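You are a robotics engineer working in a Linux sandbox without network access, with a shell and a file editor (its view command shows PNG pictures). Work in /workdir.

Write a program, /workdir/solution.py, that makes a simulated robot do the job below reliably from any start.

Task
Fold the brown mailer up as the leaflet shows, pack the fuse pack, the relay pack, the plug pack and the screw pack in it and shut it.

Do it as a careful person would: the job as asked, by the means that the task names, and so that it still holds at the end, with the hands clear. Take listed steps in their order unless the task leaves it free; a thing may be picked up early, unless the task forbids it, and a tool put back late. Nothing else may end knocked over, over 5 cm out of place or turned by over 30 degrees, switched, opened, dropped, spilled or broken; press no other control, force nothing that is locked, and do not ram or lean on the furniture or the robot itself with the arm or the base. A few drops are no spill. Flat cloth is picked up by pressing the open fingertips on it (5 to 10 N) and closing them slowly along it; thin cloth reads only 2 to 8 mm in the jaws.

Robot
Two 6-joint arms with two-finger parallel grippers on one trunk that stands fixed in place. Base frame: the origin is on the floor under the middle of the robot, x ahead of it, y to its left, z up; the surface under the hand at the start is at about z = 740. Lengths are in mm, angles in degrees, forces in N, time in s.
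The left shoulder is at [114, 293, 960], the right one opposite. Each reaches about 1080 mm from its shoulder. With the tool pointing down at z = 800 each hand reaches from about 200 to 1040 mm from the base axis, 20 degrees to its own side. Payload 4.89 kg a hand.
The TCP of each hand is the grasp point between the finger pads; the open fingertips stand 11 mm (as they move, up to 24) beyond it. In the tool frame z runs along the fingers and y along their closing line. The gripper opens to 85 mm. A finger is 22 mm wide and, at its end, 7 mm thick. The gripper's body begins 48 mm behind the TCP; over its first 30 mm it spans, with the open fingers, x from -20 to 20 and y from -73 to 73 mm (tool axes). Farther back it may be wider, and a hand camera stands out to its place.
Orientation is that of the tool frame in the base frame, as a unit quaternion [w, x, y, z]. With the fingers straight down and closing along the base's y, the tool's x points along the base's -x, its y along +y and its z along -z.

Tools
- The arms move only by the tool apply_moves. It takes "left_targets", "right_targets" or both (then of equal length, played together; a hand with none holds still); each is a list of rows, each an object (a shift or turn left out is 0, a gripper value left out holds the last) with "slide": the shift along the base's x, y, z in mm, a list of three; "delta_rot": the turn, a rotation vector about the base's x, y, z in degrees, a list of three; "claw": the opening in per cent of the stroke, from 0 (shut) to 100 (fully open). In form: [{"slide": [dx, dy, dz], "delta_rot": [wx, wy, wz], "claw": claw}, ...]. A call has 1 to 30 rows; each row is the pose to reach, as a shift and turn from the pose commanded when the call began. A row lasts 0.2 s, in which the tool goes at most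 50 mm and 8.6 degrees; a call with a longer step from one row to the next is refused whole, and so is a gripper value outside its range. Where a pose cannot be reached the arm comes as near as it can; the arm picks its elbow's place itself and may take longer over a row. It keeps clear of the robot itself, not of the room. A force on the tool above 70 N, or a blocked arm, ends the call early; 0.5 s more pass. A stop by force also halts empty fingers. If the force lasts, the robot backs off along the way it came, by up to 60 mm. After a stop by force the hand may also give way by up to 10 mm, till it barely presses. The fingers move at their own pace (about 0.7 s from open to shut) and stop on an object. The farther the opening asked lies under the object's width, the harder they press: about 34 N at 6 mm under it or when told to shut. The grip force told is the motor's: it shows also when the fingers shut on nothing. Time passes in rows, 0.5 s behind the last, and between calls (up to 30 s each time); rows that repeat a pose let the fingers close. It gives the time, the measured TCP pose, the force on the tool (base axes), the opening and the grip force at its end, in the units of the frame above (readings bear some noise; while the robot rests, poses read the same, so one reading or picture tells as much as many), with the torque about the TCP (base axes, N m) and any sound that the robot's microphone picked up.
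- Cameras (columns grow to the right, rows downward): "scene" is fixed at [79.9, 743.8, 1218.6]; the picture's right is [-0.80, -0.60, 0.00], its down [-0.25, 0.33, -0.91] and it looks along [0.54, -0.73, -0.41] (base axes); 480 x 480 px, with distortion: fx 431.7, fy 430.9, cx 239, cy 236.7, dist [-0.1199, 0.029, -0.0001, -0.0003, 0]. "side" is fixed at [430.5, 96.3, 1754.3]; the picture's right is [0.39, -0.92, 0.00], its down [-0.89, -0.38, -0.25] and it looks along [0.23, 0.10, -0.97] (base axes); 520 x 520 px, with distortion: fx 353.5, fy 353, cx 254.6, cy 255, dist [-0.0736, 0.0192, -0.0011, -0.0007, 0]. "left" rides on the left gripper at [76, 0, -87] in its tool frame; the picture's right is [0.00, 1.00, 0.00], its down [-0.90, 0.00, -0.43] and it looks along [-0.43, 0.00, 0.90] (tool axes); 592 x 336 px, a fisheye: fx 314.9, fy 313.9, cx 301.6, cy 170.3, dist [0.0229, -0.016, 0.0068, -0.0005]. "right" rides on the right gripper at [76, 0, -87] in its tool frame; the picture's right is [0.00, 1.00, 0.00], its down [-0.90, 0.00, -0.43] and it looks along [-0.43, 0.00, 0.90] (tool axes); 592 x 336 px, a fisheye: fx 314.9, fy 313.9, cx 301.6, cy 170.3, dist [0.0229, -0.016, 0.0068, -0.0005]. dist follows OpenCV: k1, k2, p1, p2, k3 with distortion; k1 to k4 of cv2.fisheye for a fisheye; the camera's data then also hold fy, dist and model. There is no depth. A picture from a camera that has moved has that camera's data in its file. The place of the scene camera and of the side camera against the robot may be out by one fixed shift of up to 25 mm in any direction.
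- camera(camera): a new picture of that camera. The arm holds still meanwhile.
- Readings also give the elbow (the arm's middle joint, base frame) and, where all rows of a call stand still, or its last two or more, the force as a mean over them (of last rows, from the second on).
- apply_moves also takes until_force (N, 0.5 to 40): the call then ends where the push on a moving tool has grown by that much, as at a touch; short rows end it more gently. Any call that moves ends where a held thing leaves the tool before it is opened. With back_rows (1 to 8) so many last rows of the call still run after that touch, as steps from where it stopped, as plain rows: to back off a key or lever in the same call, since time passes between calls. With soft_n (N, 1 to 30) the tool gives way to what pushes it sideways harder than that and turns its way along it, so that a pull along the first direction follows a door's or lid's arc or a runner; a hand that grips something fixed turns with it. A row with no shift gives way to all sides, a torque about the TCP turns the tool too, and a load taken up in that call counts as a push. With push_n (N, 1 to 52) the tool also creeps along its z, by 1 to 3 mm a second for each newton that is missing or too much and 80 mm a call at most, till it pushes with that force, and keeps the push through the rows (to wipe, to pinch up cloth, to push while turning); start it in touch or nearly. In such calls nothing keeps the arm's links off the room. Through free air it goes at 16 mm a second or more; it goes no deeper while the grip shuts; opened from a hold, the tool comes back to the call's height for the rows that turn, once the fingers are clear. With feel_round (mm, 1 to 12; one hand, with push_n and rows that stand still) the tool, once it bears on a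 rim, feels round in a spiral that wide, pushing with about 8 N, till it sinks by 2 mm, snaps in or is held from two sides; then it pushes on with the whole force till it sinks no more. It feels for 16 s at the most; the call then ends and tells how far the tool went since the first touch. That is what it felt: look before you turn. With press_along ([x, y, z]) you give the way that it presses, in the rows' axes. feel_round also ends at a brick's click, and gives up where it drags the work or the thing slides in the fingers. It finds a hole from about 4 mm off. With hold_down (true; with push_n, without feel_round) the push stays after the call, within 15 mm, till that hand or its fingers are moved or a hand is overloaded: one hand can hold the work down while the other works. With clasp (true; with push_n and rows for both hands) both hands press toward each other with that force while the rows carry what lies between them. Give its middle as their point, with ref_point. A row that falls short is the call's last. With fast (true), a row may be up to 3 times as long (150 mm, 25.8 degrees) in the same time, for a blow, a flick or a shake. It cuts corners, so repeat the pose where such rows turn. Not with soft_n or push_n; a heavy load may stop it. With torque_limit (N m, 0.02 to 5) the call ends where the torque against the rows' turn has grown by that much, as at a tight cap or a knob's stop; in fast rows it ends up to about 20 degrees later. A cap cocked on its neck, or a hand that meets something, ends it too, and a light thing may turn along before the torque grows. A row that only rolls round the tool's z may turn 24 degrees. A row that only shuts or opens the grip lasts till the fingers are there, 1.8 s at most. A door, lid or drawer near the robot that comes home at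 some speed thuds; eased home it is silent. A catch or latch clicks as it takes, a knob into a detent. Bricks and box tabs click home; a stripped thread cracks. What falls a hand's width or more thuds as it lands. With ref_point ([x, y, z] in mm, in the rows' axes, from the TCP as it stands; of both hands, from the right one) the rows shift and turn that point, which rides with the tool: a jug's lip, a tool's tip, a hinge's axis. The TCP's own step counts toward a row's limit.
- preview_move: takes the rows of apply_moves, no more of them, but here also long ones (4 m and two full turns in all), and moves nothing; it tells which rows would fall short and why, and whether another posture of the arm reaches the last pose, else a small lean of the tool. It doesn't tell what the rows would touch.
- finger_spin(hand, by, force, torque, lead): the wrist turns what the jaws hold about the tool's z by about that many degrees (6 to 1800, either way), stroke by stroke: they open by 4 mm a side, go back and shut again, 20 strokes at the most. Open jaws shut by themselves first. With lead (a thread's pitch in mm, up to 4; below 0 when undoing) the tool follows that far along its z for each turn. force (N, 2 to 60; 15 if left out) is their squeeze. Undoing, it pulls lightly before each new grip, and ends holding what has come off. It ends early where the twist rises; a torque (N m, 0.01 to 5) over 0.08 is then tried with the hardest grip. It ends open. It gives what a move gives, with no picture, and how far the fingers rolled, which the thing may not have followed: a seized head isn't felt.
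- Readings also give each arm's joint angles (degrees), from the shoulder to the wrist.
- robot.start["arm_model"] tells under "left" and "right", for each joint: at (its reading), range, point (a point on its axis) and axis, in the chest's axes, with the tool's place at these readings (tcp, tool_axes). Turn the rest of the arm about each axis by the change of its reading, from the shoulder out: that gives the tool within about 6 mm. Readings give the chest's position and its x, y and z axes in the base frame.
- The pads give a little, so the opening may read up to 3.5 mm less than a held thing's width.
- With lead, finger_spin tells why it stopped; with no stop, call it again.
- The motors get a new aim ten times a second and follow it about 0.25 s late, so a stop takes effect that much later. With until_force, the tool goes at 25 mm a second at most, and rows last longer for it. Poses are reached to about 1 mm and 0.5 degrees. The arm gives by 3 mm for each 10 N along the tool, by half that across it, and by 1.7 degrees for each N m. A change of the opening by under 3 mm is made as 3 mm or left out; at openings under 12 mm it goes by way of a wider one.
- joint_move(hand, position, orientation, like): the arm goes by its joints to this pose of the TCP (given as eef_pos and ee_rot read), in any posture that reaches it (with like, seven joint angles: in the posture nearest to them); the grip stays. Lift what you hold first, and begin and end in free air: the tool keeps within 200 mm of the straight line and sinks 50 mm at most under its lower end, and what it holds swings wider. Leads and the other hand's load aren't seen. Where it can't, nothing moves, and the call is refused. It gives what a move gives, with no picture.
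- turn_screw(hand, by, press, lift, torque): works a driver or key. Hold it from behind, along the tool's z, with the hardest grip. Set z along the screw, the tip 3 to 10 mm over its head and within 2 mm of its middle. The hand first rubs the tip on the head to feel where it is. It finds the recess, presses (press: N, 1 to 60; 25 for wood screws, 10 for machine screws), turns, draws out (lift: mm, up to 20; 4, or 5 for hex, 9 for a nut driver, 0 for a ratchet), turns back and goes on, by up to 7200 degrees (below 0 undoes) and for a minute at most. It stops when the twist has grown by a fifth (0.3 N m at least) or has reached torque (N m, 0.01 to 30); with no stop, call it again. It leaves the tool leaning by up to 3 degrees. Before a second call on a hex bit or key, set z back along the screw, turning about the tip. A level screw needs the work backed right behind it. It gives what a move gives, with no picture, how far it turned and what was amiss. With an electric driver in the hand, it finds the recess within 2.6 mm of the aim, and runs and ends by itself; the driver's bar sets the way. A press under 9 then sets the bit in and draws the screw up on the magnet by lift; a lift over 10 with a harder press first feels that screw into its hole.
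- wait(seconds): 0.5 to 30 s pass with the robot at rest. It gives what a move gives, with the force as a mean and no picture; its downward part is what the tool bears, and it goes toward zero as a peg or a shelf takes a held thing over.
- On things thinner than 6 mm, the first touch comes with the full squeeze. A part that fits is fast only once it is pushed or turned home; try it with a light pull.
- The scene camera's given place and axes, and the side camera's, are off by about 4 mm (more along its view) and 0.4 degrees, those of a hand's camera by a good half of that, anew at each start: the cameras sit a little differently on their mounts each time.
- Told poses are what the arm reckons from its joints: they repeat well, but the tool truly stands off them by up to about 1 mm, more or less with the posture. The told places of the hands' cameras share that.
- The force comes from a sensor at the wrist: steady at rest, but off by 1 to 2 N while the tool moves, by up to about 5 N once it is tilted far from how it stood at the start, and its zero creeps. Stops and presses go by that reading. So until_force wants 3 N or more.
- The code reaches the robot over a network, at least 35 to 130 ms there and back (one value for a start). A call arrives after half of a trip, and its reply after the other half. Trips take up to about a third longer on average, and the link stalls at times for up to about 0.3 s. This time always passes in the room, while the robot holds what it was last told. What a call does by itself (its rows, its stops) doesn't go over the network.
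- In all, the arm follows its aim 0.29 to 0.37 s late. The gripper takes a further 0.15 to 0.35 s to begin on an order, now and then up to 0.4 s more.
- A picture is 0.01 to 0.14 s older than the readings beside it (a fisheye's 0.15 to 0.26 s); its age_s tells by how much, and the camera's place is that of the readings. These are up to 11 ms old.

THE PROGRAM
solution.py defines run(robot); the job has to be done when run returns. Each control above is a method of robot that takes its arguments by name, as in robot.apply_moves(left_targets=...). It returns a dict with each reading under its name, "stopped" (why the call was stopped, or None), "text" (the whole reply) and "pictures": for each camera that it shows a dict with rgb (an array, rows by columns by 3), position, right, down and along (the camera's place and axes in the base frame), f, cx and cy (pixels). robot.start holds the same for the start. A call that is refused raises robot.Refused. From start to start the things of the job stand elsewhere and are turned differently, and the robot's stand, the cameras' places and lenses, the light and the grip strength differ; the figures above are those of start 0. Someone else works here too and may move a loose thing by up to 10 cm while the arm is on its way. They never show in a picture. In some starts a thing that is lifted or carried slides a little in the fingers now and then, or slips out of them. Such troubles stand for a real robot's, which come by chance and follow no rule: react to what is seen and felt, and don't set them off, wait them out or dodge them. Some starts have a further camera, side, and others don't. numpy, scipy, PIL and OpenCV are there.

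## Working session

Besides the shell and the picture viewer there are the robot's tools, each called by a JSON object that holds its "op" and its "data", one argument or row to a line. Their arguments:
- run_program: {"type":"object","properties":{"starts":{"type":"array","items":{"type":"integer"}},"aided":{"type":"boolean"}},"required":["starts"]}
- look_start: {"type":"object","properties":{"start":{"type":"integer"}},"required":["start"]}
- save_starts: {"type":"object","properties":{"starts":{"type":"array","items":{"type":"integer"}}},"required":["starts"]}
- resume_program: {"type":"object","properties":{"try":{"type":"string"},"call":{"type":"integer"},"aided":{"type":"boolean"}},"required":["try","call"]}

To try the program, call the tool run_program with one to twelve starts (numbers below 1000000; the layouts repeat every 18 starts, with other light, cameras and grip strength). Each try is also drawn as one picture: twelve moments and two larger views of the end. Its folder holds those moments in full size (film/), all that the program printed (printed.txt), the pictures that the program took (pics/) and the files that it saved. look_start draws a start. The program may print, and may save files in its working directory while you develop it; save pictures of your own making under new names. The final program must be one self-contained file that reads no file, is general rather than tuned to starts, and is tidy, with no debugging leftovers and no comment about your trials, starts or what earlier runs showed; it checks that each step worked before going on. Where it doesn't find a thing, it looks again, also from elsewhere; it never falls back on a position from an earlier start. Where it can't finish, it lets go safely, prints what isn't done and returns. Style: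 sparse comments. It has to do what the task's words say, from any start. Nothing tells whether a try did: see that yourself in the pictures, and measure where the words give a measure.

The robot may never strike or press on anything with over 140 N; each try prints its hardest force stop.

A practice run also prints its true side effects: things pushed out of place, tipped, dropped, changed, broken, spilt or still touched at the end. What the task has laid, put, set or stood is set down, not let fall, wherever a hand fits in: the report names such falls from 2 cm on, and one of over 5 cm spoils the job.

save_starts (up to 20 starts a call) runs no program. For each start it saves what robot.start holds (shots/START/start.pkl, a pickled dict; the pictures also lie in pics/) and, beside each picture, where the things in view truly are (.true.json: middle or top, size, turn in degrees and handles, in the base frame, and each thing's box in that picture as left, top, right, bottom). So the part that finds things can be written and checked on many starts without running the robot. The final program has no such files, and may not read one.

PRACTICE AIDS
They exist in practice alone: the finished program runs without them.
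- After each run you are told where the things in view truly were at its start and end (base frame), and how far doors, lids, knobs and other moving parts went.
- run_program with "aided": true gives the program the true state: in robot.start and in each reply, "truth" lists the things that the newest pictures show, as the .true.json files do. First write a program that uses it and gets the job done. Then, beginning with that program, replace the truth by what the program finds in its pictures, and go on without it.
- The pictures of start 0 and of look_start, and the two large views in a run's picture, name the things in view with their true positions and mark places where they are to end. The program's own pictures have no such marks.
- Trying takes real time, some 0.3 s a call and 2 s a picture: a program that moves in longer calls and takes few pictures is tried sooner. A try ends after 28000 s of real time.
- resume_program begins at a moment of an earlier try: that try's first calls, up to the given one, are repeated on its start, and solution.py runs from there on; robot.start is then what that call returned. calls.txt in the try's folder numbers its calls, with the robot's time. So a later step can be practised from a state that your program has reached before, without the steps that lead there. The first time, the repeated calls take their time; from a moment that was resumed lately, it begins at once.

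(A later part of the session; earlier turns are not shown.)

```bash
cd /workdir && sed -n 480,960p solution.py
```

```text
    """One picture of a hand camera. fix: the camera's true shift and turn on its mount; gain: its white balance."""

    def __init__(self, pic, hand, grippers, fix, gain=1):
        self.hand, self.pic, self.fix = hand, pic, fix
        self.place = np.array(pic['position'], float)
        self.axes = np.column_stack([pic['right'], pic['down'], pic['along']]).astype(float)
        rgb = cv2.GaussianBlur(np.asarray(pic['rgb'], np.float32), (0, 0), .6)
        rgb *= gain + (np.max(gain) - gain) * np.clip((rgb - 245) / 10, 0, 1)  # A burnt-out channel stays the brightest.
        self.size = rgb.shape[:2]
        self.hue, self.sat, self.val = cv2.split(cv2.cvtColor(rgb / 255, cv2.COLOR_RGB2HSV))
        self.warm = (rgb[..., 0] - rgb[..., 2]) / (rgb.sum(-1) + 30)
        self.rgb = rgb
        self.card = (self.warm > .04) & (self.hue > 18) & (self.hue < 80) & (self.val > .15)
        hidden = np.zeros(self.size, np.uint8)
        for h, (p, R, gap) in grippers.items():
            for part in gripper_parts(gap)[:4 if h == hand else None]:
                part = ((part[:, None] * 3 + part) / 4).reshape(-1, 3) @ R.T + p
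                part = part[(part - self.place) @ self.axes[:, 2] > 5]
                if len(part) > 2:
                    cv2.fillConvexPoly(hidden, cv2.convexHull(self.project(part).round().astype(np.int32)), 1)
        self.seen = cv2.dilate(hidden, np.ones((11, 11), np.uint8)) == 0

    def pose(self):
        return self.place + self.axes @ self.fix[:3], self.axes @ turned(self.fix[3:])

    def project(self, points):
        place, axes = self.pose()
        x, y, z = np.moveaxis((points - place) @ axes, -1, 0)
        r = np.hypot(x, y) + 1e-9
        t = np.minimum(np.arctan2(r, z), 1.5)
        k = t * np.polyval([*self.pic['dist'][3::-1], 1], t * t) / r
        return np.stack([x * k * self.pic['f'] + self.pic['cx'], y * k * self.pic['fy'] + self.pic['cy']], -1)

    def on_plane(self, pixels, z):
        K = np.array([[self.pic['f'], 0, self.pic['cx']], [0, self.pic['fy'], self.pic['cy']], [0, 0, 1.]])
        flat = cv2.fisheye.undistortPoints(np.asarray(pixels, float).reshape(-1, 1, 2), K, V(*self.pic['dist'][:4]))[:, 0]
        place, axes = self.pose()
        rays = np.c_[flat, np.ones(len(flat))] @ axes.T
        return place + rays * ((z - place[2]) / np.minimum(rays[:, 2], -1e-3))[:, None]

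    def sample(self, image, pixels, outside=0):
        at = np.asarray(pixels, np.float32)
        return cv2.remap(image.astype(np.float32), at[..., 0], at[..., 1], cv2.INTER_LINEAR, borderValue=outside)


def table_grid(xs, ys, B):
    return np.stack([*np.meshgrid(xs, ys), np.full((len(ys), len(xs)), B.o[2])], -1)


def white_balance(v, B):
    """The gains that give the table, which fills most of a survey view, its grey."""
    pixels = v.project(table_grid(np.arange(480, 820, 5), np.arange(-450, 450, 5), B))
    colours = v.sample(v.rgb, pixels)[v.sample(v.seen, pixels) > .9]
    warmth = colours[:, 0] / (colours[:, 2] + 1)
    gain = TABLE_TINT / np.median(colours[warmth < np.median(warmth) * 1.15], axis=0)
    return gain / gain[1]


def _rims():
    out = {}
    for name, (*_, outline) in DIE.items():
        points, ways = [], []
        for a, b in zip(np.array(outline, float), np.roll(outline, -1, 0)):
            n = int(np.ceil(np.linalg.norm(b - a) / 5))
            points += [V(*(a + (b - a) * (k + .5) / n), MID) for k in range(n)]
            ways += [V(*unit(b - a), 0)] * n
        out[name] = np.array(points), np.array(ways)
    return out


RIMS = _rims()
RIM_ENDS = np.cumsum([len(p) for p, _ in RIMS.values()])[:-1]


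def rim(B, angles):
    """Points along all panel edges in the base frame, with the edges' directions and the panels' normals."""
    parts = [(RIMS[n][0] @ R.T + t, RIMS[n][1] @ R.T, np.tile(R[:, 2], (len(RIMS[n][0]), 1)))
             for n, (R, t) in placements(angles).items()]
    points, ways, normals = (np.vstack(x) @ B.M.T for x in zip(*parts))
    return points + B.o, ways, normals


def silhouette(size, points, normals, project):
    mask = np.zeros(size, np.uint8)
    for face in (-MID, 0, MID):
        for outline in np.split(np.round(project(points + face * normals) * 8).astype(np.int32), RIM_ENDS):
            cv2.fillPoly(mask, [outline], 1, shift=3)
    return mask


def search_mailer(views, B, angles, yaws, cell=5):
    """The place and yaw at which the mailer's shadow on the table best matches the card that is seen."""
    xs, ys, half = np.arange(-100, 1500, cell), np.arange(-900, 900, cell), 400 // cell
    grid = table_grid(xs, ys, B)
    evidence = [v.sample((v.card * 2. - 1) * v.seen, v.project(grid)) for v in views]
    best = (-np.inf, B)
    for yaw in yaws:
        points, _, normals = rim(Frame(B.o, yaw), angles)
        score = 0
        for v, seen in zip(views, evidence):
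            eye = v.pose()[0]
            shadow = lambda P: eye + (P - eye) * ((eye[2] - B.o[2]) / np.maximum(eye[2] - P[:, 2:], 40))
            shape = silhouette((2 * half + 1,) * 2, points, normals, lambda P: (shadow(P) - B.o)[:, :2] / cell + half)
            template = 2. * shape.astype(np.float32) - cv2.dilate(shape, np.ones((7, 7), np.uint8))
            score = score + cv2.matchTemplate(seen, template, cv2.TM_CCORR)
        j, i = np.unravel_index(score.argmax(), score.shape)
        if score[j, i] > best[0]:
            best = (score[j, i], Frame((xs[i + half], ys[j + half], B.o[2]), yaw))
    return best[1]


def mismatch(views, B, angles):
    """The share of the mailer's expected area in which the pictures disagree."""
    points, _, normals = rim(B, angles)
    wrong = area = 0
    for v in views:
        shape = silhouette(v.size, points, normals, v.project) > 0
        wrong += np.count_nonzero(shape & ~v.card & v.seen) - np.count_nonzero(shape & v.card & v.seen)
        area += np.count_nonzero(v.card & v.seen)
    return 1 + wrong / max(area, 1)


def likeliest(views, B, angles, names):
    """The named creases' angles as believed, unless others explain the pictures clearly better."""
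    ranges = {'lid': range(-10, 91, 5), 'flap': range(0, 106, 15)}
    choices = product(*([angles[n], *ranges.get(n, range(-40, 121, 5))] for n in names))
    return min(({**angles, **dict(zip(names, c))} for c in choices),
               key=lambda a: mismatch(views, B, a) + .01 * any(a[n] != angles[n] for n in names))


def edge_matches(v, B, angles, reach):
    """Rim points on the silhouette, each with its face, its outward direction and the edge seen nearest to it."""
    points, ways, normals = rim(B, angles)
    shape = silhouette(v.size, points, normals, v.project)
    mid = v.project(points)
    way = v.project(points + ways) - mid
    long = np.linalg.norm(way, axis=1)
    across = way[:, ::-1] * (1, -1) / (long[:, None] + 1e-9)
    index = np.tile(np.arange(len(points)), 2)
    across = np.vstack([across, -across])
    face = MID * np.sign(((v.project(points + normals) - mid)[index] * across).sum(1))
    start = v.project(points[index] + face[:, None] * normals[index])
    line = lambda ts: start[:, None] + across[:, None] * np.asarray(ts)[:, None]
    keep = (v.sample(shape, line([2, 4, 7])) < .5).all(1) & (v.sample(shape, line([-.7]))[:, 0] > .5) & (long[index] > .15)
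    keep &= (v.sample(v.seen, line([-4, 0, 4])) > .9).all(1)
    index, across, face, start = index[keep], across[keep], face[keep], start[keep]
    if not len(index):
        return index, face, across, start, 0
    ts = np.arange(-reach - 3, reach + 3.1, .5)
    warm, card = v.sample(v.warm, line(ts)), v.sample(v.card, line(ts))
    drop = np.where((card[:, :-12] > .5) & (card[:, 12:] < .5), warm[:, 3:-9] - warm[:, 9:-3], 0)
    k = (drop * (1 - .4 * abs(ts[6:-6]) / reach)).argmax(1)
    rows = np.arange(len(k))[:, None]
    near = k[:, None] + np.arange(13)
    fall = np.maximum(-np.diff(warm[rows, near], axis=1), 0) ** 2
    shift = (fall * (ts[near][:, 1:] - .25)).sum(1) / (fall.sum(1) + 1e-12)
    found = drop[rows[:, 0], k] > .03
    return index[found], face[found], across[found], (start + across * shift[:, None])[found], len(index)


def fit_mailer(views, B, angles, free=(), calibrate=False):
    """Refine the mailer's place, the free angles and, if asked, the camera mounts on the silhouette's edges.
    Returns the frame, the angles, the share of the silhouette that fits and the place's spread in mm."""
    fixes = list({v.hand: v.fix for v in views}.values()) if calibrate else []
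    x = np.r_[B.o[:2], B.yaw, 0, [angles.get(n, 0) for n in free], np.ravel(fixes)]
    prior = x.copy()
    sigma = np.r_[5, 5, 2.5, .4, [8] * len(free), [2.5, 2.5, 2.5, .25, .25, .25] * len(fixes)]
    def state(x):
        for k, fix in enumerate(fixes):
            fix[:] = x[4 + len(free) + 6 * k:][:6]
        return Frame((*x[:2], B.o[2]), x[2]), {**angles, **dict(zip(free, x[4:]))}
    for reach in (16, 12, 8, 5, 3, 3):
        matches = [edge_matches(v, *state(x), reach) for v in views]
        def misses(x):
            points, _, normals = rim(*state(x))
            return np.concatenate([((v.project(points[i] + face[:, None] * normals[i]) - at) * across).sum(1) + x[3]
                                   for v, (i, face, across, at, _) in zip(views, matches)])
        r = misses(x)
        J = np.column_stack([(misses(x + d) - r) / .05 for d in np.eye(len(x)) * .05])
        move = np.zeros(len(x))
        for _ in range(4):
            weight = .3 / (1 + ((r + J @ move) / (reach / 4)) ** 2) ** 2
            H = J.T @ (J * weight[:, None]) + np.diag(sigma ** -2)
            move = -np.linalg.solve(H, J.T @ (weight * r) + (x - prior) / sigma ** 2)
        x = x + move
    r = misses(x)
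    spread = np.sqrt(np.diag(np.linalg.inv(H)))
    points = rim(*state(x))[0]
    per_mm = np.concatenate([v.pic['f'] / np.linalg.norm(points[m[0]] - v.place, axis=1) for v, m in zip(views, matches)])
    share = np.count_nonzero(abs(r) < 1.5 * np.maximum(1, per_mm)) / max(1, sum(m[4] for m in matches))
    return *state(x), share, np.linalg.norm(spread[:3] * (1, 1, 2))


class Pack:
    """A pack as seen: middle, yaw of its longer level side, and its size along that, across it and upward."""

    def __init__(self, name, place, yaw, size, miss):
        self.name, self.place, self.yaw, self.size, self.miss = name, place, yaw, size, miss


def pack_blobs(v, name, mailer):
    low, high = PACKS[name][2]
    mask = ((v.hue - low) % 360 < high - low) & (v.sat > .3) & (v.val > .12)
    if name == 'screw':
        card = (mailer > 0) & v.card & v.seen
        usual = np.median(v.warm[card]) if card.any() else .13
        mask &= (cv2.dilate(mailer, np.ones((9, 9), np.uint8)) == 0) | (v.warm > usual + .07) & (v.hue > 46)
    mask = cv2.morphologyEx(mask.astype(np.uint8), cv2.MORPH_CLOSE, np.ones((5, 5), np.uint8))
    for contour in cv2.findContours(mask, cv2.RETR_EXTERNAL, cv2.CHAIN_APPROX_NONE)[0]:
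        hull = cv2.convexHull(contour)
        whole = v.sample(v.seen, contour.transpose(1, 0, 2) + .01).mean() > .97 and (contour > 0).all()
        if cv2.contourArea(hull) > 120 and whole:
            yield hull[:, 0].astype(float)


def over_floor(B, point):
    return (abs(B.inv(point)[:2]) < (SIDE_U, WALL_V)).all()


def find_pack(views, name, B, angles):
    """The best match of a block, lying on any face on the table or in the box, with a patch of the pack's colour."""
    length, width, _ = PACKS[name]
    ways = np.array([(cos(a), sin(a)) for a in range(0, 360, 10)])
    cube = np.array([(x, y, z) for x in (-.5, .5) for y in (-.5, .5) for z in (-.5, .5)])
    lies = {(length, width, PACK_HEIGHT): 1, (length, PACK_HEIGHT, width): 1.6, (width, PACK_HEIGHT, length): 1.8}
    limit = V(np.inf, np.inf, np.inf, 1.2)
    points, _, normals = rim(B, angles)
    best = None
    for v in views:
        for hull in pack_blobs(v, name, silhouette(v.size, points, normals, v.project)):
            extent = (hull @ ways.T).max(0) + .3
            for level in (0, CARD, CARD + PACK_HEIGHT, CARD + 2 * PACK_HEIGHT):
                flat = v.on_plane(hull, B.o[2] + level + PACK_HEIGHT / 2)
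                middle, sides, turn = cv2.minAreaRect(flat[:, :2].astype(np.float32))
                plausible = 35 < max(sides) < 130 and 250 < middle[0] < 1150 and abs(middle[1]) < 750
                if not plausible or over_floor(B, V(*middle, 0)) != (level > 0):
                    continue
                pixel = np.linalg.norm(flat.mean(0) - v.place) / v.pic['f']
                for size, doubt in lies.items():
                    z = B.o[2] + level + size[2] / 2
                    misses = lambda x: (v.project(cube * size @ Rz(x[2]).T + V(*x[:2], z)) @ ways.T).max(0) - extent + x[3]
                    fits = [least_squares(misses, [*middle, turn + t, 0], bounds=(-limit, limit), max_nfev=15) for t in (0, 90)]
                    fit = min(fits, key=lambda f: f.cost)
                    miss = (np.sqrt(np.mean(fit.fun ** 2)) + .3) * pixel * doubt
                    if miss < 3.5 and (best is None or miss < best.miss):
                        best = Pack(name, V(*fit.x[:2], z), fit.x[2], size, miss)
    return best


def find_limits(views, B):
    """The x of the table's front edge and of the leaflet's foot, each None if it is not seen."""
    cell = 4
    xs, ys = np.arange(200, 1300, cell), np.arange(-480, 480, cell)
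    grid = table_grid(xs, ys, B)
    points, _, normals = rim(B, {})
    steps, feet = [], []
    for v in views:
        pixels = v.project(grid)
        mailer = cv2.dilate(silhouette(v.size, points, normals, v.project), np.ones((11, 11), np.uint8)) > 0
        free = v.sample(v.seen & ~mailer, pixels) > .9
        colour = np.log(v.sample(v.rgb, pixels) + 20)
        change = colour[:, 4:] - colour[:, :-4]
        step = np.linalg.norm(change, axis=-1) + 2 * abs(np.diff(change, axis=-1)).sum(-1)
        steps.append(np.where(free[:, 4:] & free[:, :-4], step, np.nan))
        table = np.median(v.val[v.seen & ~mailer])
        white = (v.sample((v.val > min(.92, table * 1.3)) & (v.sat < .17), pixels) > .5) & free & (xs > B.P(0, 80, 0)[0])
        joined = cv2.morphologyEx(white.astype(np.uint8), cv2.MORPH_CLOSE, np.ones((5, 5), np.uint8))
        patches = cv2.connectedComponentsWithStats(joined)[2][1:]
        feet += [xs[x] for x, _, _, wide, area in patches if wide * cell > 120 and area * cell ** 2 > 5000]
    steps = np.vstack(steps)
    strength = [np.median(c[c >= 0]) if np.count_nonzero(c >= 0) > 80 and x < B.P(0, 55, 0)[0] else 0
                for x, c in zip(xs[2:], steps.T)]
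    edges = [k for k in range(3, len(strength) - 3) if strength[k] > .3 and strength[k] == max(strength[k - 3:k + 4])]
    return xs[2 + edges[-1]] if edges else None, min(feet, default=None)


PIVOT = V(0, 45, 0)
CAGE_PLAY = 3
OUTLINE = np.vstack([points for points, _ in RIMS.values()])


class Bench:
    """What is known of the things on the table, and the means to look at them and to handle the packs."""

    def __init__(self, robot):
        self.A = Arms(robot)
        self.fix = {h: np.zeros(6) for h in HANDS}
        self.gain = {h: np.ones(3) for h in HANDS}
        self.B = Frame((650, 0, TABLE_GUESS), -90)
        self.angles = {}
        self.packs = {}
        self.edge = self.foot = self.carried = None

    def snap(self, *hands):
        A = self.A
        A.last = A.robot.wait(seconds=.5)
        grippers = {h: (A.pos(h), A.rot(h), A.gap(h)) for h in HANDS}
        return [View(A.robot.camera(camera=h)['pictures'][h], h, grippers, self.fix[h], self.gain[h]) for h in hands]

    def rise(self, hands, height):
        A = self.A
        ways = {h: [above((A.p[h], None, None), self.B.o[2] + height)] for h in hands if A.p[h][2] < self.B.o[2] + height - 5}
        if ways:
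            A.move(ways)

    def views_from(self, plan, x=0, y=0):
        views = []
        for (ahead, out), distance, turn, tilt in plan:
            self.A.move({h: [eye_pose((x + ahead, y + s * out, self.B.o[2]), distance, s * turn, tilt)]
                         for h, s in zip(HANDS, (1, -1))})
            views += self.snap(*HANDS)
        return views

    def locate(self, views, anew=False, **options):
        """Fit the mailer where it is believed to be and, failing that, search the table for it."""
        for search in (True,) if anew else (False, True):
            yaws = range(-180, 180, 5) if anew else self.B.yaw + np.arange(-50, 51, 5)
            B = search_mailer(views, self.B, self.angles, yaws) if search else self.B
            B, found, share, spread = fit_mailer(views, B, self.angles, **options)
            if share > .62 and spread < 2.5:
                self.B, self.angles = B, found
                return True
        return False

    def survey(self):
        """Find the blank, the packs, the table's front edge and the leaflet, and gauge the table's height."""
        self.gain = {v.hand: white_balance(v, self.B) for v in self.views_from(SURVEY[:1])}
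        views = []
        for plan in (SURVEY, WIDER_SURVEY):
            views += self.views_from(plan)
            if self.locate(views, anew=True, calibrate=True):
                self.packs = {name: find_pack(views, name, self.B, {}) for name in PACKS}
                self.edge, self.foot = find_limits(views, self.B)
                if all(self.packs.values()) and self.edge and self.foot:
                    break
        else:
            raise Stuck('the blank, a pack, the leaflet or the edge of the table was not found')
        middle = self.B.P(0, 30, 0)
        h = HANDS[int(middle[1] < 0)]
        self.A.follow(h, [at(Frame(middle, -90), (0, 0, z), UPRIGHT) for z in (120, 22)], hold=1)
        if not self.touch(h, -UP, 40):
            raise Stuck('the table was not felt')
        self.B.o[2] = self.A.tips(h)[2] - CARD
        self.stand_by(h)

    def touch(self, h, way, reach, force=5, **options):
        return self.A.go(h, self.A.p[h] + way * reach, until_force=force, step=2.5 if reach < 45 else 4, **options)

    def stand_by(self, *hands):
        self.rise(hands, 200)
        self.A.move({h: [(V(560, 330 if h == 'left' else -330, self.B.o[2] + 240), DOWN, None)] for h in hands})

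    def hunt(self, name):
        """Look over the whole table for a pack that is not where it was."""
        for plan in (SURVEY, WIDER_SURVEY):
            self.rise(HANDS, 260)
            views = self.views_from(plan)
            pack = find_pack(views, name, self.B, self.angles)
            if pack:
                self.packs[name] = pack
                self.stand_by(*HANDS)
                return
        raise Stuck(f'the {name} pack was not found')

    def hand_for(self, pack):
        return HANDS[int(pack.place[1] < self.B.o[1])]

    def boxed(self, pack):
        return bool(self.angles) and over_floor(self.B, pack.place)

    def awkward(self, pack):
        """Whether a pack stands on its side, or lies where the gripper would meet a wall of the box."""
        u, v, _ = abs(self.B.inv(pack.place))
        return pack.size[2] > PACK_HEIGHT or bool(self.angles) and u < 160 and v < 120

    def shove(self, pack):
        """Drag a pack away from the box under the fingertips; one that stands on its side falls flat."""
        A, B, h = self.A, self.B, self.hand_for(pack)
        s = 1 if h == 'right' else -1
        way = B.M[:, 0] * s if self.angles else V(0, -s, 0)
        thin = Rz(pack.yaw)[:, 1]
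        if pack.size[2] > PACK_HEIGHT and abs(thin @ way) < .7:
            way = thin * np.sign(thin[0])
        top = Frame(pack.place + UP * pack.size[2] / 2, B.yaw if self.angles else -90)
        pose = lambda z: at(top, (0, 0, z), lean(10 * s, 0, 80 * s))
        A.follow(h, [pose(130), pose(20)], hold=1)
        self.touch(h, -UP, 30)
        A.go(h, A.p[h] - UP * 2)
        A.go(h, A.p[h] + way * 70, step=10)
        pack.place = pack.place + way * 60
        self.rise([h], 130)

    def grasp(self, name):
        """Take a pack by its width, looking again on the way down. Returns the hand, or None for a pack in the box."""
        A = self.A
        for _ in range(8):
            pack = self.packs[name]
            if self.boxed(pack):
                return None
            h, gap = self.hand_for(pack), pack.size[1] + 18
            self.rise([h], 110)
            for height, leeway in ((120, 25), (34, 6)):
                yaw = wrap(pack.yaw, 180)
                A.follow(h, [shifted(pack_pose(pack.place, yaw, pack.size[2], gap), UP * height)])
                seen = find_pack(self.snap(h), name, self.B, self.angles)
                if not seen:
                    self.hunt(name)
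                    break
                moved = np.linalg.norm(seen.place - pack.place) + abs(wrap(seen.yaw - pack.yaw, 180))
                pack = self.packs[name] = seen
                if moved > leeway or self.boxed(pack):
                    break
                if self.awkward(pack):
                    self.shove(pack)
                    break
            else:
                pose = pack_pose(pack.place, yaw + wrap(pack.yaw - yaw, 180), pack.size[2], gap)
                A.follow(h, [shifted(pose, UP * 22)])
                if not A.follow(h, [pose], until_force=8, step=5):
                    A.go(h, gap=pack.size[1] - 8)
                    if abs(A.gap(h) - pack.size[1] + 1) < 4:
                        self.carried = h, pack
                        return h
                A.go(h, gap=gap + 3)
        raise Stuck(f'the {name} pack could not be grasped')

    def carry(self, way, step=30):
        h, pack = self.carried
        self.A.follow(h, [(p, R, None) for p, R, _ in way], step=step, carrying=True)
        if self.A.gap(h) < pack.size[1] - 5:
            raise Slipped('a pack slipped out of the fingers')

    def set_down(self, room):
        """Lower the held pack till it bears, and let it go."""
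        A, (h, pack) = self.A, self.carried
        self.touch(h, -UP, A.tips(h)[2] - self.B.o[2], 6, carrying=True)
        if A.gap(h) < pack.size[1] - 5:
            raise Slipped('a pack slipped out of the fingers')
        A.go(h, gap=pack.size[1] + room)
        pack.place = A.tips(h) + UP * 2
        self.carried = None

    def route(self, B, goal):
        """The next stroke toward the goal, between the table's edge and the leaflet: frames of the blank, and each
        hand's notch. The hands change notches where the line between them points at the robot."""
        turn = wrap(goal.yaw - B.yaw)
        last = abs(turn) <= 95
        yaws = steps(B.yaw, B.yaw + turn + (np.clip(turn, -CAGE_PLAY, CAGE_PLAY) if last else -np.sign(turn) * 90), 4)
        notch = dict(zip(HANDS, (-1, 1) if sin(yaws.mean()) < 0 else (1, -1)))
        if abs(sin(B.yaw)) < .4 and max(np.linalg.norm(stretch(h, B.P(NOTCH * (s, 1, 1)))) for h, s in notch.items()) > 950:
            notch, yaws, last = {h: -s for h, s in notch.items()}, yaws[:1], False
        start, end = B.P(PIVOT), goal.P(PIVOT)
        ahead = lambda points: np.array([(points - PIVOT) @ Rz(a)[0] for a in yaws])
        least = self.edge + 26 - ahead(NOTCH * V((-1, 1, 1), (1, 1, 1))).min()
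        x = min(max(end[0], least), self.foot - 14 - ahead(OUTLINE).max())
        spots = [V(x, end[1] - (NOTCH - PIVOT)[1] * cos(a), end[2]) for a in yaws]
        line = lambda a, b: np.linspace(a, b, int(np.linalg.norm(b - a) / 10) + 2)
        corner = V(min(start[0], x), *start[1:])
        way = [(p, B.yaw) for p in [*line(start, corner), *line(corner, spots[0])]] + list(zip(spots, yaws))
        way += [(p, yaws[-1]) for p in line(spots[-1], end)] if last else []
        return [Frame(p - Rz(a) @ PIVOT, a) for p, a in way], notch

    def work_place(self):
        """Where the arms can reach every crease: ahead of the robot, the lid away from it."""
        x = min(np.clip(self.edge + WALL_V + 10, 615, 635), self.foot - FLAP_V - FLAP_LEN - 20)
        if x < self.edge + 40:
            raise Stuck('there is no room to fold between the edge of the table and the leaflet')
        return Frame((x, -5, self.B.o[2]), -90)

    def make_room(self, goal):
        """Move the packs out of the blank's way and the hands' way."""
        frames = [self.B]
        for _ in range(3):
            frames += self.route(frames[-1], goal)[0]
        swept = np.vstack([OUTLINE[::3] @ F.M.T + F.o for F in frames])[:, :2]
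        def in_way(p, margin=0):
            u, v, _ = goal.inv(p)
            return abs(u) < 300 + margin and v < 190 + margin or np.linalg.norm(swept - p[:2], axis=1).min() < 58 + margin
        for _ in range(10):
            pack = min((p for p in self.packs.values() if in_way(p.place)), key=lambda p: -abs(p.place[1]), default=None)
            if not pack:
```

```bash
cd /workdir && sed -n 960,1400p solution.py
```

```text
            if not pack:
                return
            h = self.grasp(pack.name)
            pack = self.packs[pack.name]
            others = [p.place for p in self.packs.values() if p is not pack]
            spots = [V(x, y, pack.place[2]) for x in range(max(self.edge + 70, 480), 830, 20) for y in range(-490, 491, 20)]
            spots = [p for p in spots if not in_way(p, 25) and min(np.linalg.norm(p - q) for q in others) > 105]
            spot = min(spots, key=lambda p: np.linalg.norm(p - pack.place))
            end = pack_pose(spot, 0, pack.size[2], pack.size[1])
            try:
                self.carry([(self.A.p[h] + UP * 26, None, None), shifted(end, UP * 26), shifted(end, UP * 12)])
                self.set_down(16)
                pack.yaw = 0
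            except Slipped:
                self.carried = None
                self.hunt(pack.name)
            self.rise([h], 120)
            if abs(self.A.p[h][1]) < 300:
                self.stand_by(h)
        raise Stuck('the packs could not be moved aside')

    def slide_blank(self, frames, notch):
        """Cage the blank between two fingertips that stand in its notches, and take it along."""
        A, B = self.A, self.B
        self.rise(HANDS, 120)
        A.move({h: [notch_pose(B, h, s, 130, 40), notch_pose(B, h, s, 70, 20)] for h, s in notch.items()})
        if not self.locate(self.snap(*HANDS)) or np.linalg.norm(self.B.o - B.o) + 2 * abs(self.B.yaw - B.yaw) > 12:
            return
        B = self.B
        A.move({h: [notch_pose(B, h, s, 5, 16)] for h, s in notch.items()}, hold=1)
        z = {}
        for h in HANDS:
            aim = A.pos(h)[2] - 5
            z[h] = (A.pos(h)[2] - aim if self.touch(h, -UP, 9) else 0) - 1.3
        def low(F, h, out=0):
            """The fingertip bears lightly on the table, but not at its edge, where it would catch."""
            over_table = notch_pose(F, h, notch[h], 0, out)[0][0] > self.edge + 6
            return notch_pose(F, h, notch[h], max(z[h], -3) if over_table else max(z[h] + 1.6, 0), out)
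        A.move({h: [low(B, h, 16), low(B, h)] for h in HANDS}, step=2.5, hold=1)
        A.move({h: [low(F, h) for F in frames[1:]] for h in HANDS}, step=11)
        self.B = frames[-1]
        A.move({h: [low(self.B, h, 8), notch_pose(self.B, h, s, 120, 30)] for h, s in notch.items()})

    def bring_blank(self):
        for _ in range(12):
            goal = self.work_place()
            self.make_room(goal)
            x, y, _ = self.B.o - goal.o
            if abs(x) < 9 and abs(y) < 15 and abs(wrap(self.B.yaw - goal.yaw)) < 3:
                views = self.views_from(CLOSE_SURVEY, *goal.o[:2])
                if self.locate(views, calibrate=True) and np.linalg.norm(self.B.o - goal.o) < 40:
                    self.B = Frame(self.B.o, wrap(self.B.yaw))
                    return
                continue
            self.slide_blank(*self.route(self.B, goal))
            self.stand_by(*HANDS)
            views = self.views_from(CLOSE_SURVEY[:1], *goal.o[:2])
            if not self.locate(views) and not self.locate(self.views_from(SURVEY), anew=True):
                raise Stuck('the blank was lost from sight')
        raise Stuck('the blank could not be brought before the robot')


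STACKS = {'fuse': -29, 'relay': -29, 'plug': 29, 'screw': 29}
# The least, the usual and the greatest angle of a crease after its step.
SQUARE = (83, 89, 95)
TUCKED = (70, 86, 110)
SPLAYED = (-90, -40, 30)


class Folder(Bench):
    """The steps of the leaflet. A side s is -1 or 1, and each side is worked by the hand that stands there."""

    def look(self, s, *more, **expected):
        """Refit the mailer, its loose walls and the named creases on what one hand sees from its side."""
        A, h = self.A, HAND[s]
        free = sorted({'back', 'front', 'lid', *expected})
        views, back = [], []
        for view in more:
            way = view(self.B, s)
            A.follow(h, back + [watch_pose(self.B, s)] + way)
            views, back = views + self.snap(h), way[-2::-1]
        for out in (0, 70):
            A.follow(h, back + [watch_pose(self.B, s, out)])
            views, back = views + self.snap(h), []
            B, self.angles, *_ = fit_mailer(views, self.B, {**self.angles, **expected}, free)
            for names in [list(expected)] if 'lid' in expected else zip(expected):
                self.angles = likeliest(views, B, self.angles, names)
            if self.locate(views, free=free):
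                return views
        raise Stuck('the mailer does not look as it should')

    def fold(self, s, step, *views, tries=3, **wanted):
        """Repeat a step till the named creases are seen to stand as wanted."""
        for _ in range(tries):
            try:
                step(s)
            except Blocked:
                self.withdraw(s)
            self.look(s, *views, **{name: usual for name, (_, usual, _) in wanted.items()})
            wrong = [name for name, (least, _, most) in wanted.items() if not least <= self.angles[name] <= most]
            if not wrong:
                return
        raise Stuck('a crease would not take its fold: ' + ', '.join(wrong))

    def let_go(self, s):
        A, h = self.A, HAND[s]
        A.sync(h)
        A.go(h, A.p[h] + UP * 28, None, A.gap(h) + 5 if A.gap(h) > 5 else None)
        A.sync(h)

    def withdraw(self, s):
        A, h = self.A, HAND[s]
        self.let_go(s)
        A.go(h, A.p[h] - A.R[h][:, 2] * 90, step=20)

    def over(self, pose, height):
        return above(pose, self.B.o[2] + height)

    def scoop(self, s, E, length, angle=0, gap=40, lead=-1, roll=8):
        """Get one finger below a panel's free edge. A flat panel is first lifted with the other finger's corner."""
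        A, h = self.A, HAND[s]
        inward = E.M[:, 1]
        depth = (gap + 12) * sin(roll)
        if angle > 14:
            under = scoop_pose(E, length - 2, angle - 6, -lead, -4 * lead, -roll * lead, depth, gap)
            A.follow(h, [self.over(shifted(under, -inward * 30), 100), shifted(under, -inward * 30), under])
            return E, angle - 6, depth
        first = scoop_pose(E, length, 0, lead, 5 * lead, 0, gap=gap)
        A.follow(h, [shifted(first, UP * 4 - inward * 6)], hold=1)
        self.touch(h, -UP, 7)
        rise = UP * (max(A.p[h][2] - first[0][2], -1.2) + .4)
        rest = A.force(h) @ inward
        for give in (2.2, 4, 6, 8):
            A.follow(h, [shifted(first, rise + inward * give)], step=5, hold=2)
            push = rest - A.force(h) @ inward
            if push > 2.5:
                break
        else:
            raise Blocked('the edge of a panel was not felt')
        E = Frame(E.o + inward * (give - push / 2.7) + rise, E.yaw)
        a = np.degrees(np.arcsin(depth / length))
        pose = lambda k, finger, yaw, d=0: scoop_pose(E, length - 2, a * k, finger, yaw * lead, -roll * k * lead, d, gap)
        A.follow(h, [pose(k, lead, 5) for k in (0, .25, .5, .75, 1)]
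                 + [pose(1, lead, 2.5), pose(1, lead, 0), pose(1, -lead, -2, depth), pose(1, -lead, -4, depth)])
        return E, a, depth

    def overbend(self, s, pose, start, goal, seconds, press=0):
        """Bend a crease far past square and dwell there: it then keeps about 0.6 of the bend."""
        way = [shifted(pose(a), -UP * press * np.interp(a, [goal - 25, goal], [0, 1])) for a in steps(start, goal, 8)[1:]]
        self.A.follow(HAND[s], way, hold=int(seconds * 5))

    def break_back_crease(self, s):
        """Hold the back wall flat and lift the floor, so that the lid's crease carries no load; then rock it back."""
        A = self.A
        if A.presses:
            self.withdraw(-1)
            self.stand_by(*HANDS)
        if self.angles.get('back', 0) < 8:
            self.angles = {}
            self.bring_blank()
        B = self.B
        E = Frame(B.P(0, WALL_V, 0), B.yaw)
        length = WALL_V + LID_V
        grip = press_pose(B, 0, 94, lean(-22, -36, -90))
        start = shifted(scoop_pose(E, length, 0, -1, -5, 0), -E.M[:, 1] * 6)
        A.move({'left': [self.over(grip, 120), shifted(grip, UP * 25), shifted(grip, UP)],
                'right': [self.over(start, 120), self.over(start, 30)]})
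        A.press('left', 24)
        E, a0, depth = self.scoop(s, E, length, self.angles.get('back', 0), roll=14)
        pose = lambda a: scoop_pose(E, length - 2, a, 1, 4, 14, depth)
        A.follow('right', [pose(a) for a in (*steps(a0, 45, 3)[1:], *steps(45, 111, 7)[1:])], hold=20)
        A.follow('right', [pose(a) for a in steps(111, 60, 10)[1:]])
        R = lean(-20, 0, -90)
        side = lambda a: at(B, against(V(-180, WALL_V - 54 * cos(a), CARD + 54 * sin(a)), V(0, sin(a), cos(a)), R, 60), R, 60)
        self.let_go(-1)
        A.follow('left', [shifted(side(75), UP * 50 + B.M[:, 1] * 40)])
        A.move({'left': [side(a) for a in steps(75, 0, 6)], 'right': [pose(max(a - 15, 5)) for a in steps(75, 0, 6)]})
        A.go('right', A.p['right'] - B.M[:, 1] * 15 + UP * 5)
        A.press('left', 40)
        A.follow('right', [at(B, (50, -135, 90), lean(15), 30)])

    def set_back_wall(self, s):
        A, B = self.A, self.B
        pose = lambda a: back_wall_pose(B, a)
        entry = self.angles['back'] - 6
        if entry < 84:
            A.follow('right', [at(B, (195, 10, 80), lean(30)), at(B, (195, 70, 55), lean(45, -20)),
                               shifted(pose(entry), B.M @ V(100, 0, 4)), pose(entry)])
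            self.overbend(s, pose, entry, 160, 10, press=11)
            away = [shifted(pose(78), B.M @ d) for d in (V(8, 4, 28), V(110, 0, 32))]
            A.follow('right', [pose(a) for a in (*steps(160, 84, 10), 78)] + away)
        push = lambda a: wall_pose(B, 1, a, 72, Rz(-15) @ lean(55, 15), True, 42)
        beside = shifted(push(120), B.M @ V(110, 0, 25))
        A.follow('right', [beside] + [push(a) for a in (120, 105, 98, 93, 89, 89, 110, 120)] + [beside])

    def hold_corner(self):
        """The left hand moves from the side panel to the floor's back corner, out of the front wall's way."""
        A, B = self.A, self.B
        R = lean(-45, 12)
        grip = press_pose(B, -76, 27, R)
        self.let_go(-1)
        A.follow('left', [press_pose(B, -165, -10, R, z=30), press_pose(B, -100, 15, R, z=14),
                          shifted(grip, UP * 8), shifted(grip, UP)])
        A.press('left', 40)

    def set_front_wall(self, s):
        A, B = self.A, self.B
        E = Frame(B.P(-44, -WALL_V, 0), B.yaw)
        def pose(a):
            k = np.interp(a, [40, 95], [0, 1])
            return scoop_pose(E, HEIGHT - np.interp(a, [15, 45, 90], [2, 1, 0]), a, 1, 4 * (1 - k), 8 + 4 * k, depth + 3 * k,
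                              40 * (1 - k), x=26 - 10 * k, front=np.interp(a, [100, 135], [0, 13]))
        push = lambda a: wall_pose(B, -1, a, 20, lean(15), True, 50)
        if self.angles['front'] < 90:
            start = shifted(scoop_pose(E, HEIGHT, 0, -1, -5, 0), -E.M[:, 1] * 6)
            A.follow('right', [at(B, (90, -100, 100), lean(10), 40), self.over(start, 70), self.over(start, 30)])
            E, a0, depth = self.scoop(s, E, HEIGHT, min(self.angles['front'], 45))
            A.follow('right', [pose(a) for a in steps(a0, 95, 5)[1:]])
            self.overbend(s, pose, 95, 160, 10, press=6)
            A.follow('right', [pose(a) for a in steps(160, 80, 10)] + [self.over(pose(80), 96)])
        way = [push(a) for a in (112, 100, 95, 90, 90, 100)]
        A.follow('right', [self.over(way[0], 96), *way, self.over(way[-1], 110)])

    def hold_floor(self):
        A, B = self.A, self.B
        grip = floor_pose(B)
        A.follow('right', [back_off(grip, 110), shifted(grip, UP)])
        A.press('right', 24)
        self.let_go(-1)
        A.follow('left', [at(B, (-120, 0, 50), lean(-45, 10)), at(B, (-180, -20, 100), lean(-30))])
        self.look(-1)

    def set_ears(self, s):
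        A, B, h = self.A, self.B, HAND[s]
        for w in (-1, 1):
            pose = lambda a: ear_pose(B, s, w, a, EAR_U, *((29, 11, 45, 0) if w < 0 else (30, 16, 51, 10)))
            entry = shifted(pose(-62), B.M @ V(0, 6 * w, 0))
            A.follow(h, [back_off(entry, 90), entry] + [pose(a) for a in steps(-62, 90, 12)])
            self.overbend(s, pose, 90, 146, 5)
            A.follow(h, [pose(a) for a in steps(146, 70, 12)[1:]] + [back_off(pose(70), 90)])

    def square_walls(self, s):
        """Folding the ears pushes the walls out; leaning walls would lift the ears into the side wall's way."""
        B = self.B
        for pose in (lambda a: back_wall_pose(B, a, s), lambda a: wall_pose(B, -1, a, 66 * s, lean(45 * s, 15), False)):
            beside = shifted(pose(72), B.M @ V(110 * s, 0, 30))
            self.A.follow(HAND[s], [beside] + [pose(a) for a in (72, 80, 86, 92, 92, 72)] + [beside])

    def raise_side(self, s):
        """Break the side wall's crease, so that it stands high enough for a finger to get below it."""
        A, B, h = self.A, self.B, HAND[s]
        E = Frame(B.P(s * SIDE_U, 0, 0), B.yaw + 90 * s)
        length = TAB_U - 1 - SIDE_U
        start = shifted(scoop_pose(E, length, 0, s, 5 * s, 0, gap=46), -E.M[:, 1] * 6)
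        A.follow(h, [self.over(start, 130), self.over(start, 60)])
        E, a0, depth = self.scoop(s, E, length, self.angles.get('outer' + SIDE[s], 0), gap=46, lead=s, roll=12)
        pose = lambda a: scoop_pose(E, length - np.interp(a, [15, 45], [2, 1.5]), a, -s, -4 * s, -12 * s, depth, 46)
        A.follow(h, [pose(a) for a in steps(a0, 80, 5)[1:]], hold=15)
        away = shifted(pose(36), -E.M[:, 1] * 25)
        A.follow(h, [pose(a) for a in steps(80, 36, 12)[1:]] + [away, shifted(away, UP * 70)])

    def latch(self, s):
        """Squeeze the inner wall against the ears, then drag it down and wiggle it till its tabs click into the floor."""
        A, h = self.A, HAND[s]
        A.heard = ''
        for lower in (13, 10, 15, 8, 12, 14):
            pose = lambda bend: shifted(roll_pose(self.B, s, 90, bend), -UP * np.interp(bend, [162, 172], [0, lower]))
            for bends in ((162,), (165, 168), (171, 174), (177, 180)):
                A.follow(h, [pose(bend) for bend in bends], hold=1)
            A.go(h, gap=2)
            p, R, _ = pose(180)
            for z, yaw in ((3, 0), (6, 0), (9, 0), (11, 3), (12, -3)):
                A.go(h, p - UP * z, Rz(yaw) @ R, step=3, hold=1)
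                if 'click' in A.heard:
                    A.go(h, p, R, 24)
                    return
            A.go(h, p, R, 24)
        raise Stuck('the tabs of a side wall did not click home')

    def roll_side(self, s):
        A, B, h = self.A, self.B, HAND[s]
        pose = lambda *k: roll_pose(B, s, *k)
        entry = pose(min(self.angles['outer' + SIDE[s]] - 4, 34), 0, 0)
        A.follow(h, [self.over(back_off(entry, 75), 150), back_off(entry, 75), entry])
        A.follow(h, [pose(*k, 0) for k in ((50, 2), (60, 5), (70, 8), (80, 11), (90, 15), (90, 30), (90, 42))])
        A.follow(h, [pose(90, 42 + gap / 5, gap) for gap in steps(0, 56, 9)[1:]], hold=2)
        A.follow(h, [pose(90, k) for k in steps(52, 156, 10)[1:]], hold=1)
        self.latch(s)
        top = lambda z, gap: at(B, (s * 89.5, -16, z), lean(-8 * s, 3), gap)
        A.follow(h, [top(74, 24)] + [top(74, 0)] * 3 + [top(65, 0)])
        A.press(h, 26)
        self.let_go(s)
        self.angles.update({name + SIDE[s]: 90 for name in ('fear', 'bear', 'top', 'inner')})

    def hold_wall(self, s):
        """One hand takes over holding the box down, on a finished side wall, and the other lets go."""
        A, B = self.A, self.B
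        grip = wall_top_pose(B, s)
        A.follow(HAND[s], [shifted(grip, B.M @ V(s * 20, -10, 40)), shifted(grip, UP * 12), shifted(grip, UP * 2)])
        A.press(HAND[s], 34)
        if HAND[-s] in A.presses:
            self.withdraw(-s)
        self.look(-s)

    def release(self, s):
        self.withdraw(s)
        self.look(s)
        self.stand_by(*HANDS)

    def stow(self, name):
        """Set a pack on the floor of the box or on the pack that lies there."""
        A, u = self.A, STACKS[name]
        held = lambda u, v, z: pack_pose(self.B.P(u, v, z + PACK_HEIGHT / 2), self.B.yaw + 90, PACK_HEIGHT, PACKS[name][1])
        for _ in range(6):
            h = self.grasp(name)
            if not h:
                return
            s = 1 if h == 'right' else -1
            out, ahead, _ = self.B.inv(A.p[h])
            round_lid = [held(s * 210, ahead, 30)] if ahead > 40 and abs(out) < 210 else []
            with suppress(Slipped):
                self.carry([(A.p[h] + UP * 30, None, None), *round_lid, held(s * 210, -10, 30)])
                self.look(-s)
                self.carry([held(s * 170, -10, 40), held(s * 140, -10, 76), held(u, -4, 76), held(u, 2, 62), held(u, 2, 46)])
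                self.set_down(6)
            slipped, self.carried = self.carried, None
            A.follow(h, [self.over((A.p[h], None, None), 84), held(u, -12, 100)])
            seen = find_pack(self.snap(h) + self.look(s), name, self.B, self.angles)
            if seen and (slipped or not self.boxed(self.packs[name])):
                self.packs[name] = seen
            elif slipped:
                self.hunt(name)
        raise Stuck(f'the {name} pack could not be put in the box')

    def set_wing(self, s):
        A, B, h = self.A, self.B, HAND[s]
        pose = lambda a: ear_pose(B, s, 1, a, WING_U, 38, 112, 58, 6)
        A.follow(h, [at(B, (s * 185, -10, 140), lean(50 * s)), back_off(pose(-25), 45)] + [pose(a) for a in steps(-25, 90, 12)])
        self.overbend(s, pose, 90, 160, 8)
        A.follow(h, [pose(a) for a in steps(160, 76, 12)[1:]] + [back_off(pose(76), 60)])

    def break_flap(self, s):
        A, B, h = self.A, self.B, HAND[s]
        pose = lambda flap, gap, depth=30: flap_pinch_pose(B, s, 0, flap, gap, depth)
        start = self.angles.get('flap', 0)
        A.follow(h, [at(B, (s * 150, 0, 240), lean(0, 0, 90 * s), 30), pose(start, 30, -20), pose(start, 30)])
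        A.go(h, gap=0)
        A.follow(h, [pose(a, 0) for a in steps(start, 78, 8)[1:]], hold=15)
        A.follow(h, [pose(a, 0) for a in steps(78, 45, 8)[1:]])
        A.go(h, gap=30)
        A.follow(h, [pose(45, 30, -15), at(B, (s * 135, -20, 225), lean(0, 10, 90 * s), 30)])

    def reopen_lid(self, s):
        """Take a flap that has stayed outside, bend the lid back and bend the flap well under."""
        A, h = self.A, HAND[s]
        pose = partial(flap_pinch_pose, self.B, s)
        lid, flap = self.angles['lid'], self.angles['flap']
        grip = pose(lid, flap, 70, 24, 55)
        A.follow(h, [at(self.B, (s * 135, -90, 200), lean(0, 30, 90 * s), 70), back_off(grip, 60), grip])
        A.go(h, gap=0)
        way = [pose(lid + k * (-40 - lid), flap + k * (118 - flap), 0, 24, 55 + 23 * k) for k in steps(0, 1, .08)]
        A.follow(h, way, hold=25)
        A.follow(h, [pose(a, 70 - a * 1.2, 0, 24) for a in steps(-40, 0, 8)])
        A.go(h, gap=30)
        A.follow(h, [pose(0, 70, 30, -20), at(self.B, (s * 135, -40, 215), lean(0, 20, 90 * s), 30)])
        self.look(s, top_view, lid=0, flap=70)

    def shut_lid(self, s):
        """Hold the flap curled under the lid till it is well behind the front wall, then push the lid home."""
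        if self.angles['lid'] > 25 and self.angles['flap'] < 75:
            self.reopen_lid(s)
        A, B, h = self.A, self.B, HAND[s]
        lid = self.angles['lid']
        aside = lambda u, gap: at(B, (s * u, 0, 235), lean(0, 10, 90 * s), gap)
        if lid < 60:
            pose = partial(corner_pose, B, s)
            lid = lid if lid > 12 else 0
            entry = pose(lid, 35)
            A.follow(h, [aside(135, entry[2]), aside(10, entry[2]), shifted(entry, UP * 25), entry])
            for a, b in ((35, 75), (75, 122)):
                A.follow(h, [pose(lid, f) for f in steps(a, b, 7)[1:]], hold=2)
            A.follow(h, [pose(t) for t in steps(lid, 62, 4)[1:]], hold=1)
            A.follow(h, [pose(t) for t in steps(62, 74, 2)[1:]], hold=1)
        else:
            A.follow(h, [aside(135, 42), aside(10, 42), lid_pose(B, s, 55), lid_pose(B, s, 74)])
        A.follow(h, [lid_pose(B, s, t) for t in steps(74, 92, 2)[1:]], hold=25)
        A.follow(h, [shifted(lid_pose(B, s, 90), UP * z) for z in (3, 8, 15, 25, 40, 70)])

    def plan(self):
        """Each entry: what it does, the method and its arguments."""
        fold = lambda *a, **k: partial(self.fold, *a, **k)
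        def side(s):
            outer = 'outer' + SIDE[s]
            return [(f'raise the {HAND[s]} side', fold(s, self.raise_side, **{outer: (27, 36, 70)})),
                    (f'roll the {HAND[s]} side in', fold(s, self.roll_side, tries=1, **{outer: (80, 90, 100)}))]
        return [('find the things', self.survey),
                ('break the back crease', fold(1, self.break_back_crease, back=(32, 52, 95))),
                ('raise the back wall', fold(1, self.set_back_wall, back=SQUARE, bearL=SPLAYED, bearR=SPLAYED)),
                (None, self.hold_corner),
                ('raise the front wall', fold(1, self.set_front_wall, front=SQUARE, fearL=SPLAYED, fearR=SPLAYED)),
                ('fold the right ears in', fold(1, self.set_ears, fearR=TUCKED, bearR=TUCKED)),
                (None, self.hold_floor),
                ('fold the left ears in', fold(-1, self.set_ears, fearL=TUCKED, bearL=TUCKED)),
                (None, fold(-1, self.square_walls, back=SQUARE, front=SQUARE)),
                *side(-1),
                (None, partial(self.hold_wall, -1)),
                *side(1),
                (None, partial(self.release, -1)),
                *[(f'pack the {name} pack', partial(self.stow, name)) for name in PACKS],
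                (None, partial(self.look, -1)),
                (None, partial(self.hold_wall, -1)),
                ('fold the right wing in', fold(1, self.set_wing, top_view, wingR=(80, 91, 125))),
                (None, partial(self.hold_wall, 1)),
                ('fold the left wing in', fold(-1, self.set_wing, top_view, wingL=(80, 91, 125))),
                ('bend the tuck flap', fold(-1, self.break_flap, top_view, flap=(25, 42, 90))),
                ('shut the lid', fold(-1, self.shut_lid, top_view, low_view, lid=(80, 89, 100), flap=(75, 90, 125))),
                (None, partial(self.release, 1))]

    def give_up(self):
        """Set down what is held, and take both hands off the work."""
        actions = [partial(self.set_down, 6)] if self.carried else []
        actions += [partial(self.withdraw, s) for s, h in HAND.items() if self.A.pos(h)[2] < self.B.o[2] + 220]
        for action in actions + [partial(self.stand_by, *HANDS)]:
            try:
                action()
            except (Stuck, self.A.robot.Refused) as trouble:
                print('While letting go:', trouble)


def run(robot):
    job = Folder(robot)
    todo = job.plan()
    try:
        while todo:
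            todo[0][1]()
            todo.pop(0)
        print('The mailer is folded, packed and shut.')
    except Exception as trouble:
        print(f'Stopped: {trouble}. Not done:', ', '.join(what for what, _ in todo if what) or 'the last look at the box')
        job.give_up()
```

```bash
cd /workdir && sed -n 44,61p runs/072_start108002/calls.txt; echo; sed -n 338,352p runs/073_start612016/calls.txt; python3 - <<'E'
import difflib
def rd(d):
    L=[l.split() for l in open(f'runs/{d}/calls.txt')]
    t=[float(l[1]) for l in L]
    return [(l[3], round(b-a,1), l[0]) for l,a,b in zip(L,[0]+t,t)]
a=rd('072_start36000'); b=rd('072_start180004')
sm=difflib.SequenceMatcher(None,[(x[0],round(x[1]/1.5)) for x in a],[(x[0],round(x[1]/1.5)) for x in b],autojunk=False)
for op,i,j,k,l in sm.get_opcodes():
    if op!='equal' and (j-i)!=(l-k): print(op,a[i:j],'|',b[k:l])
E
python3 - <<'E'
from PIL import Image
d='/workdir/runs/072_start108002/pics/'
import glob
fs=[f for f in sorted(glob.glob(d+'*.png')) if 17<=int(f.split('/')[-1][:3])<=60]
print([f.split('/')[-1] for f in fs])
E
```

```text
44 60.2 s apply_moves
45 62.1 s apply_moves
46 64.9 s apply_moves
47 66.0 s wait
48 66.1 s camera
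49 66.2 s camera
50 69.0 s apply_moves
51 70.1 s wait
52 70.2 s camera
53 70.3 s camera
54 74.9 s apply_moves
55 76.0 s wait
56 76.1 s camera
57 76.3 s camera
58 79.1 s apply_moves
59 81.1 s apply_moves
60 82.2 s wait
61 82.3 s camera

338 607.7 s apply_moves
339 608.8 s wait
340 608.8 s camera
341 611.7 s apply_moves
342 612.8 s wait
343 612.8 s camera
344 615.5 s apply_moves
345 616.5 s wait
346 616.6 s camera
347 617.9 s apply_moves
348 619.0 s wait
349 619.0 s camera
350 619.9 s apply_moves
351 621.6 s apply_moves
352 623.0 s apply_moves
delete [('apply_moves', 2.1, '42')] | []
replace [('apply_moves', 2.2, '44')] | [('apply_moves', 2.9, '43'), ('apply_moves', 2.5, '44')]
replace [('apply_moves', 6.7, '55'), ('apply_moves', 1.9, '56'), ('apply_moves', 2.1, '57')] | [('apply_moves', 4.4, '55')]
insert [] | [('apply_moves', 2.8, '83')]
replace [('apply_moves', 2.6, '87'), ('apply_moves', 3.7, '88')] | [('apply_moves', 3.8, '86')]
delete [('apply_moves', 1.0, '108')] | []
insert [] | [('apply_moves', 1.1, '178'), ('apply_moves', 1.1, '179'), ('apply_moves', 1.5, '180'), ('apply_moves', 1.6, '181'), ('apply_moves', 1.9, '182'), ('apply_moves', 2.0, '183'), ('apply_moves', 1.3, '184'), ('apply_moves', 1.1, '185'), ('apply_moves', 1.1, '186'), ('apply_moves', 1.2, '187'), ('apply_moves', 1.5, '188')]
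insert [] | [('apply_moves', 1.8, '226'), ('apply_moves', 1.5, '227'), ('apply_moves', 1.9, '228'), ('apply_moves', 2.2, '229'), ('apply_moves', 1.5, '230'), ('apply_moves', 1.1, '231'), ('apply_moves', 1.1, '232'), ('apply_moves', 1.2, '233'), ('apply_moves', 1.1, '234'), ('apply_moves', 1.5, '235')]
replace [('apply_moves', 4.0, '241')] | [('apply_moves', 2.9, '259'), ('wait', 1.1, '260'), ('camera', 0.1, '261'), ('apply_moves', 2.8, '262'), ('apply_moves', 3.5, '263'), ('apply_moves', 1.1, '264'), ('apply_moves', 2.2, '265'), ('wait', 1.1, '266'), ('camera', 0.0, '267'), ('apply_moves', 3.0, '268'), ('wait', 1.1, '269'), ('camera', 0.1, '270'), ('apply_moves', 2.9, '271'), ('wait', 1.1, '272'), ('camera', 0.1, '273'), ('apply_moves', 1.4, '274'), ('wait', 1.1, '275'), ('camera', 0.1, '276'), ('apply_moves', 1.0, '277'), ('apply_moves', 1.7, '278'), ('apply_moves', 2.0, '279'), ('apply_moves', 2.5, '280'), ('apply_moves', 0.9, '281')]
delete [('apply_moves', 3.2, '297'), ('wait', 1.1, '298'), ('camera', 0.0, '299'), ('apply_moves', 1.4, '300'), ('wait', 1.1, '301'), ('camera', 0.1, '302'), ('apply_moves', 0.9, '303'), ('apply_moves', 1.7, '304'), ('apply_moves', 1.9, '305'), ('apply_moves', 2.1, '306'), ('apply_moves', 0.8, '307'), ('wait', 1.1, '308'), ('camera', 0.1, '309'), ('apply_moves', 2.8, '310'), ('apply_moves', 2.6, '311'), ('apply_moves', 1.9, '312'), ('apply_moves', 1.3, '313'), ('wait', 1.1, '314'), ('camera', 0.0, '315'), ('apply_moves', 3.0, '316'), ('wait', 1.0, '317'), ('camera', 0.1, '318')] | []
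delete [('apply_moves', 4.2, '374'), ('wait', 1.1, '375'), ('camera', 0.1, '376')] | []
insert [] | [('wait', 1.2, '399'), ('camera', 0.0, '400'), ('apply_moves', 3.0, '401')]
['017_left.png', '018_right.png', '027_right.png', '031_right.png', '044_left.png', '047_left.png', '059_left.png', '060_right.png']
```

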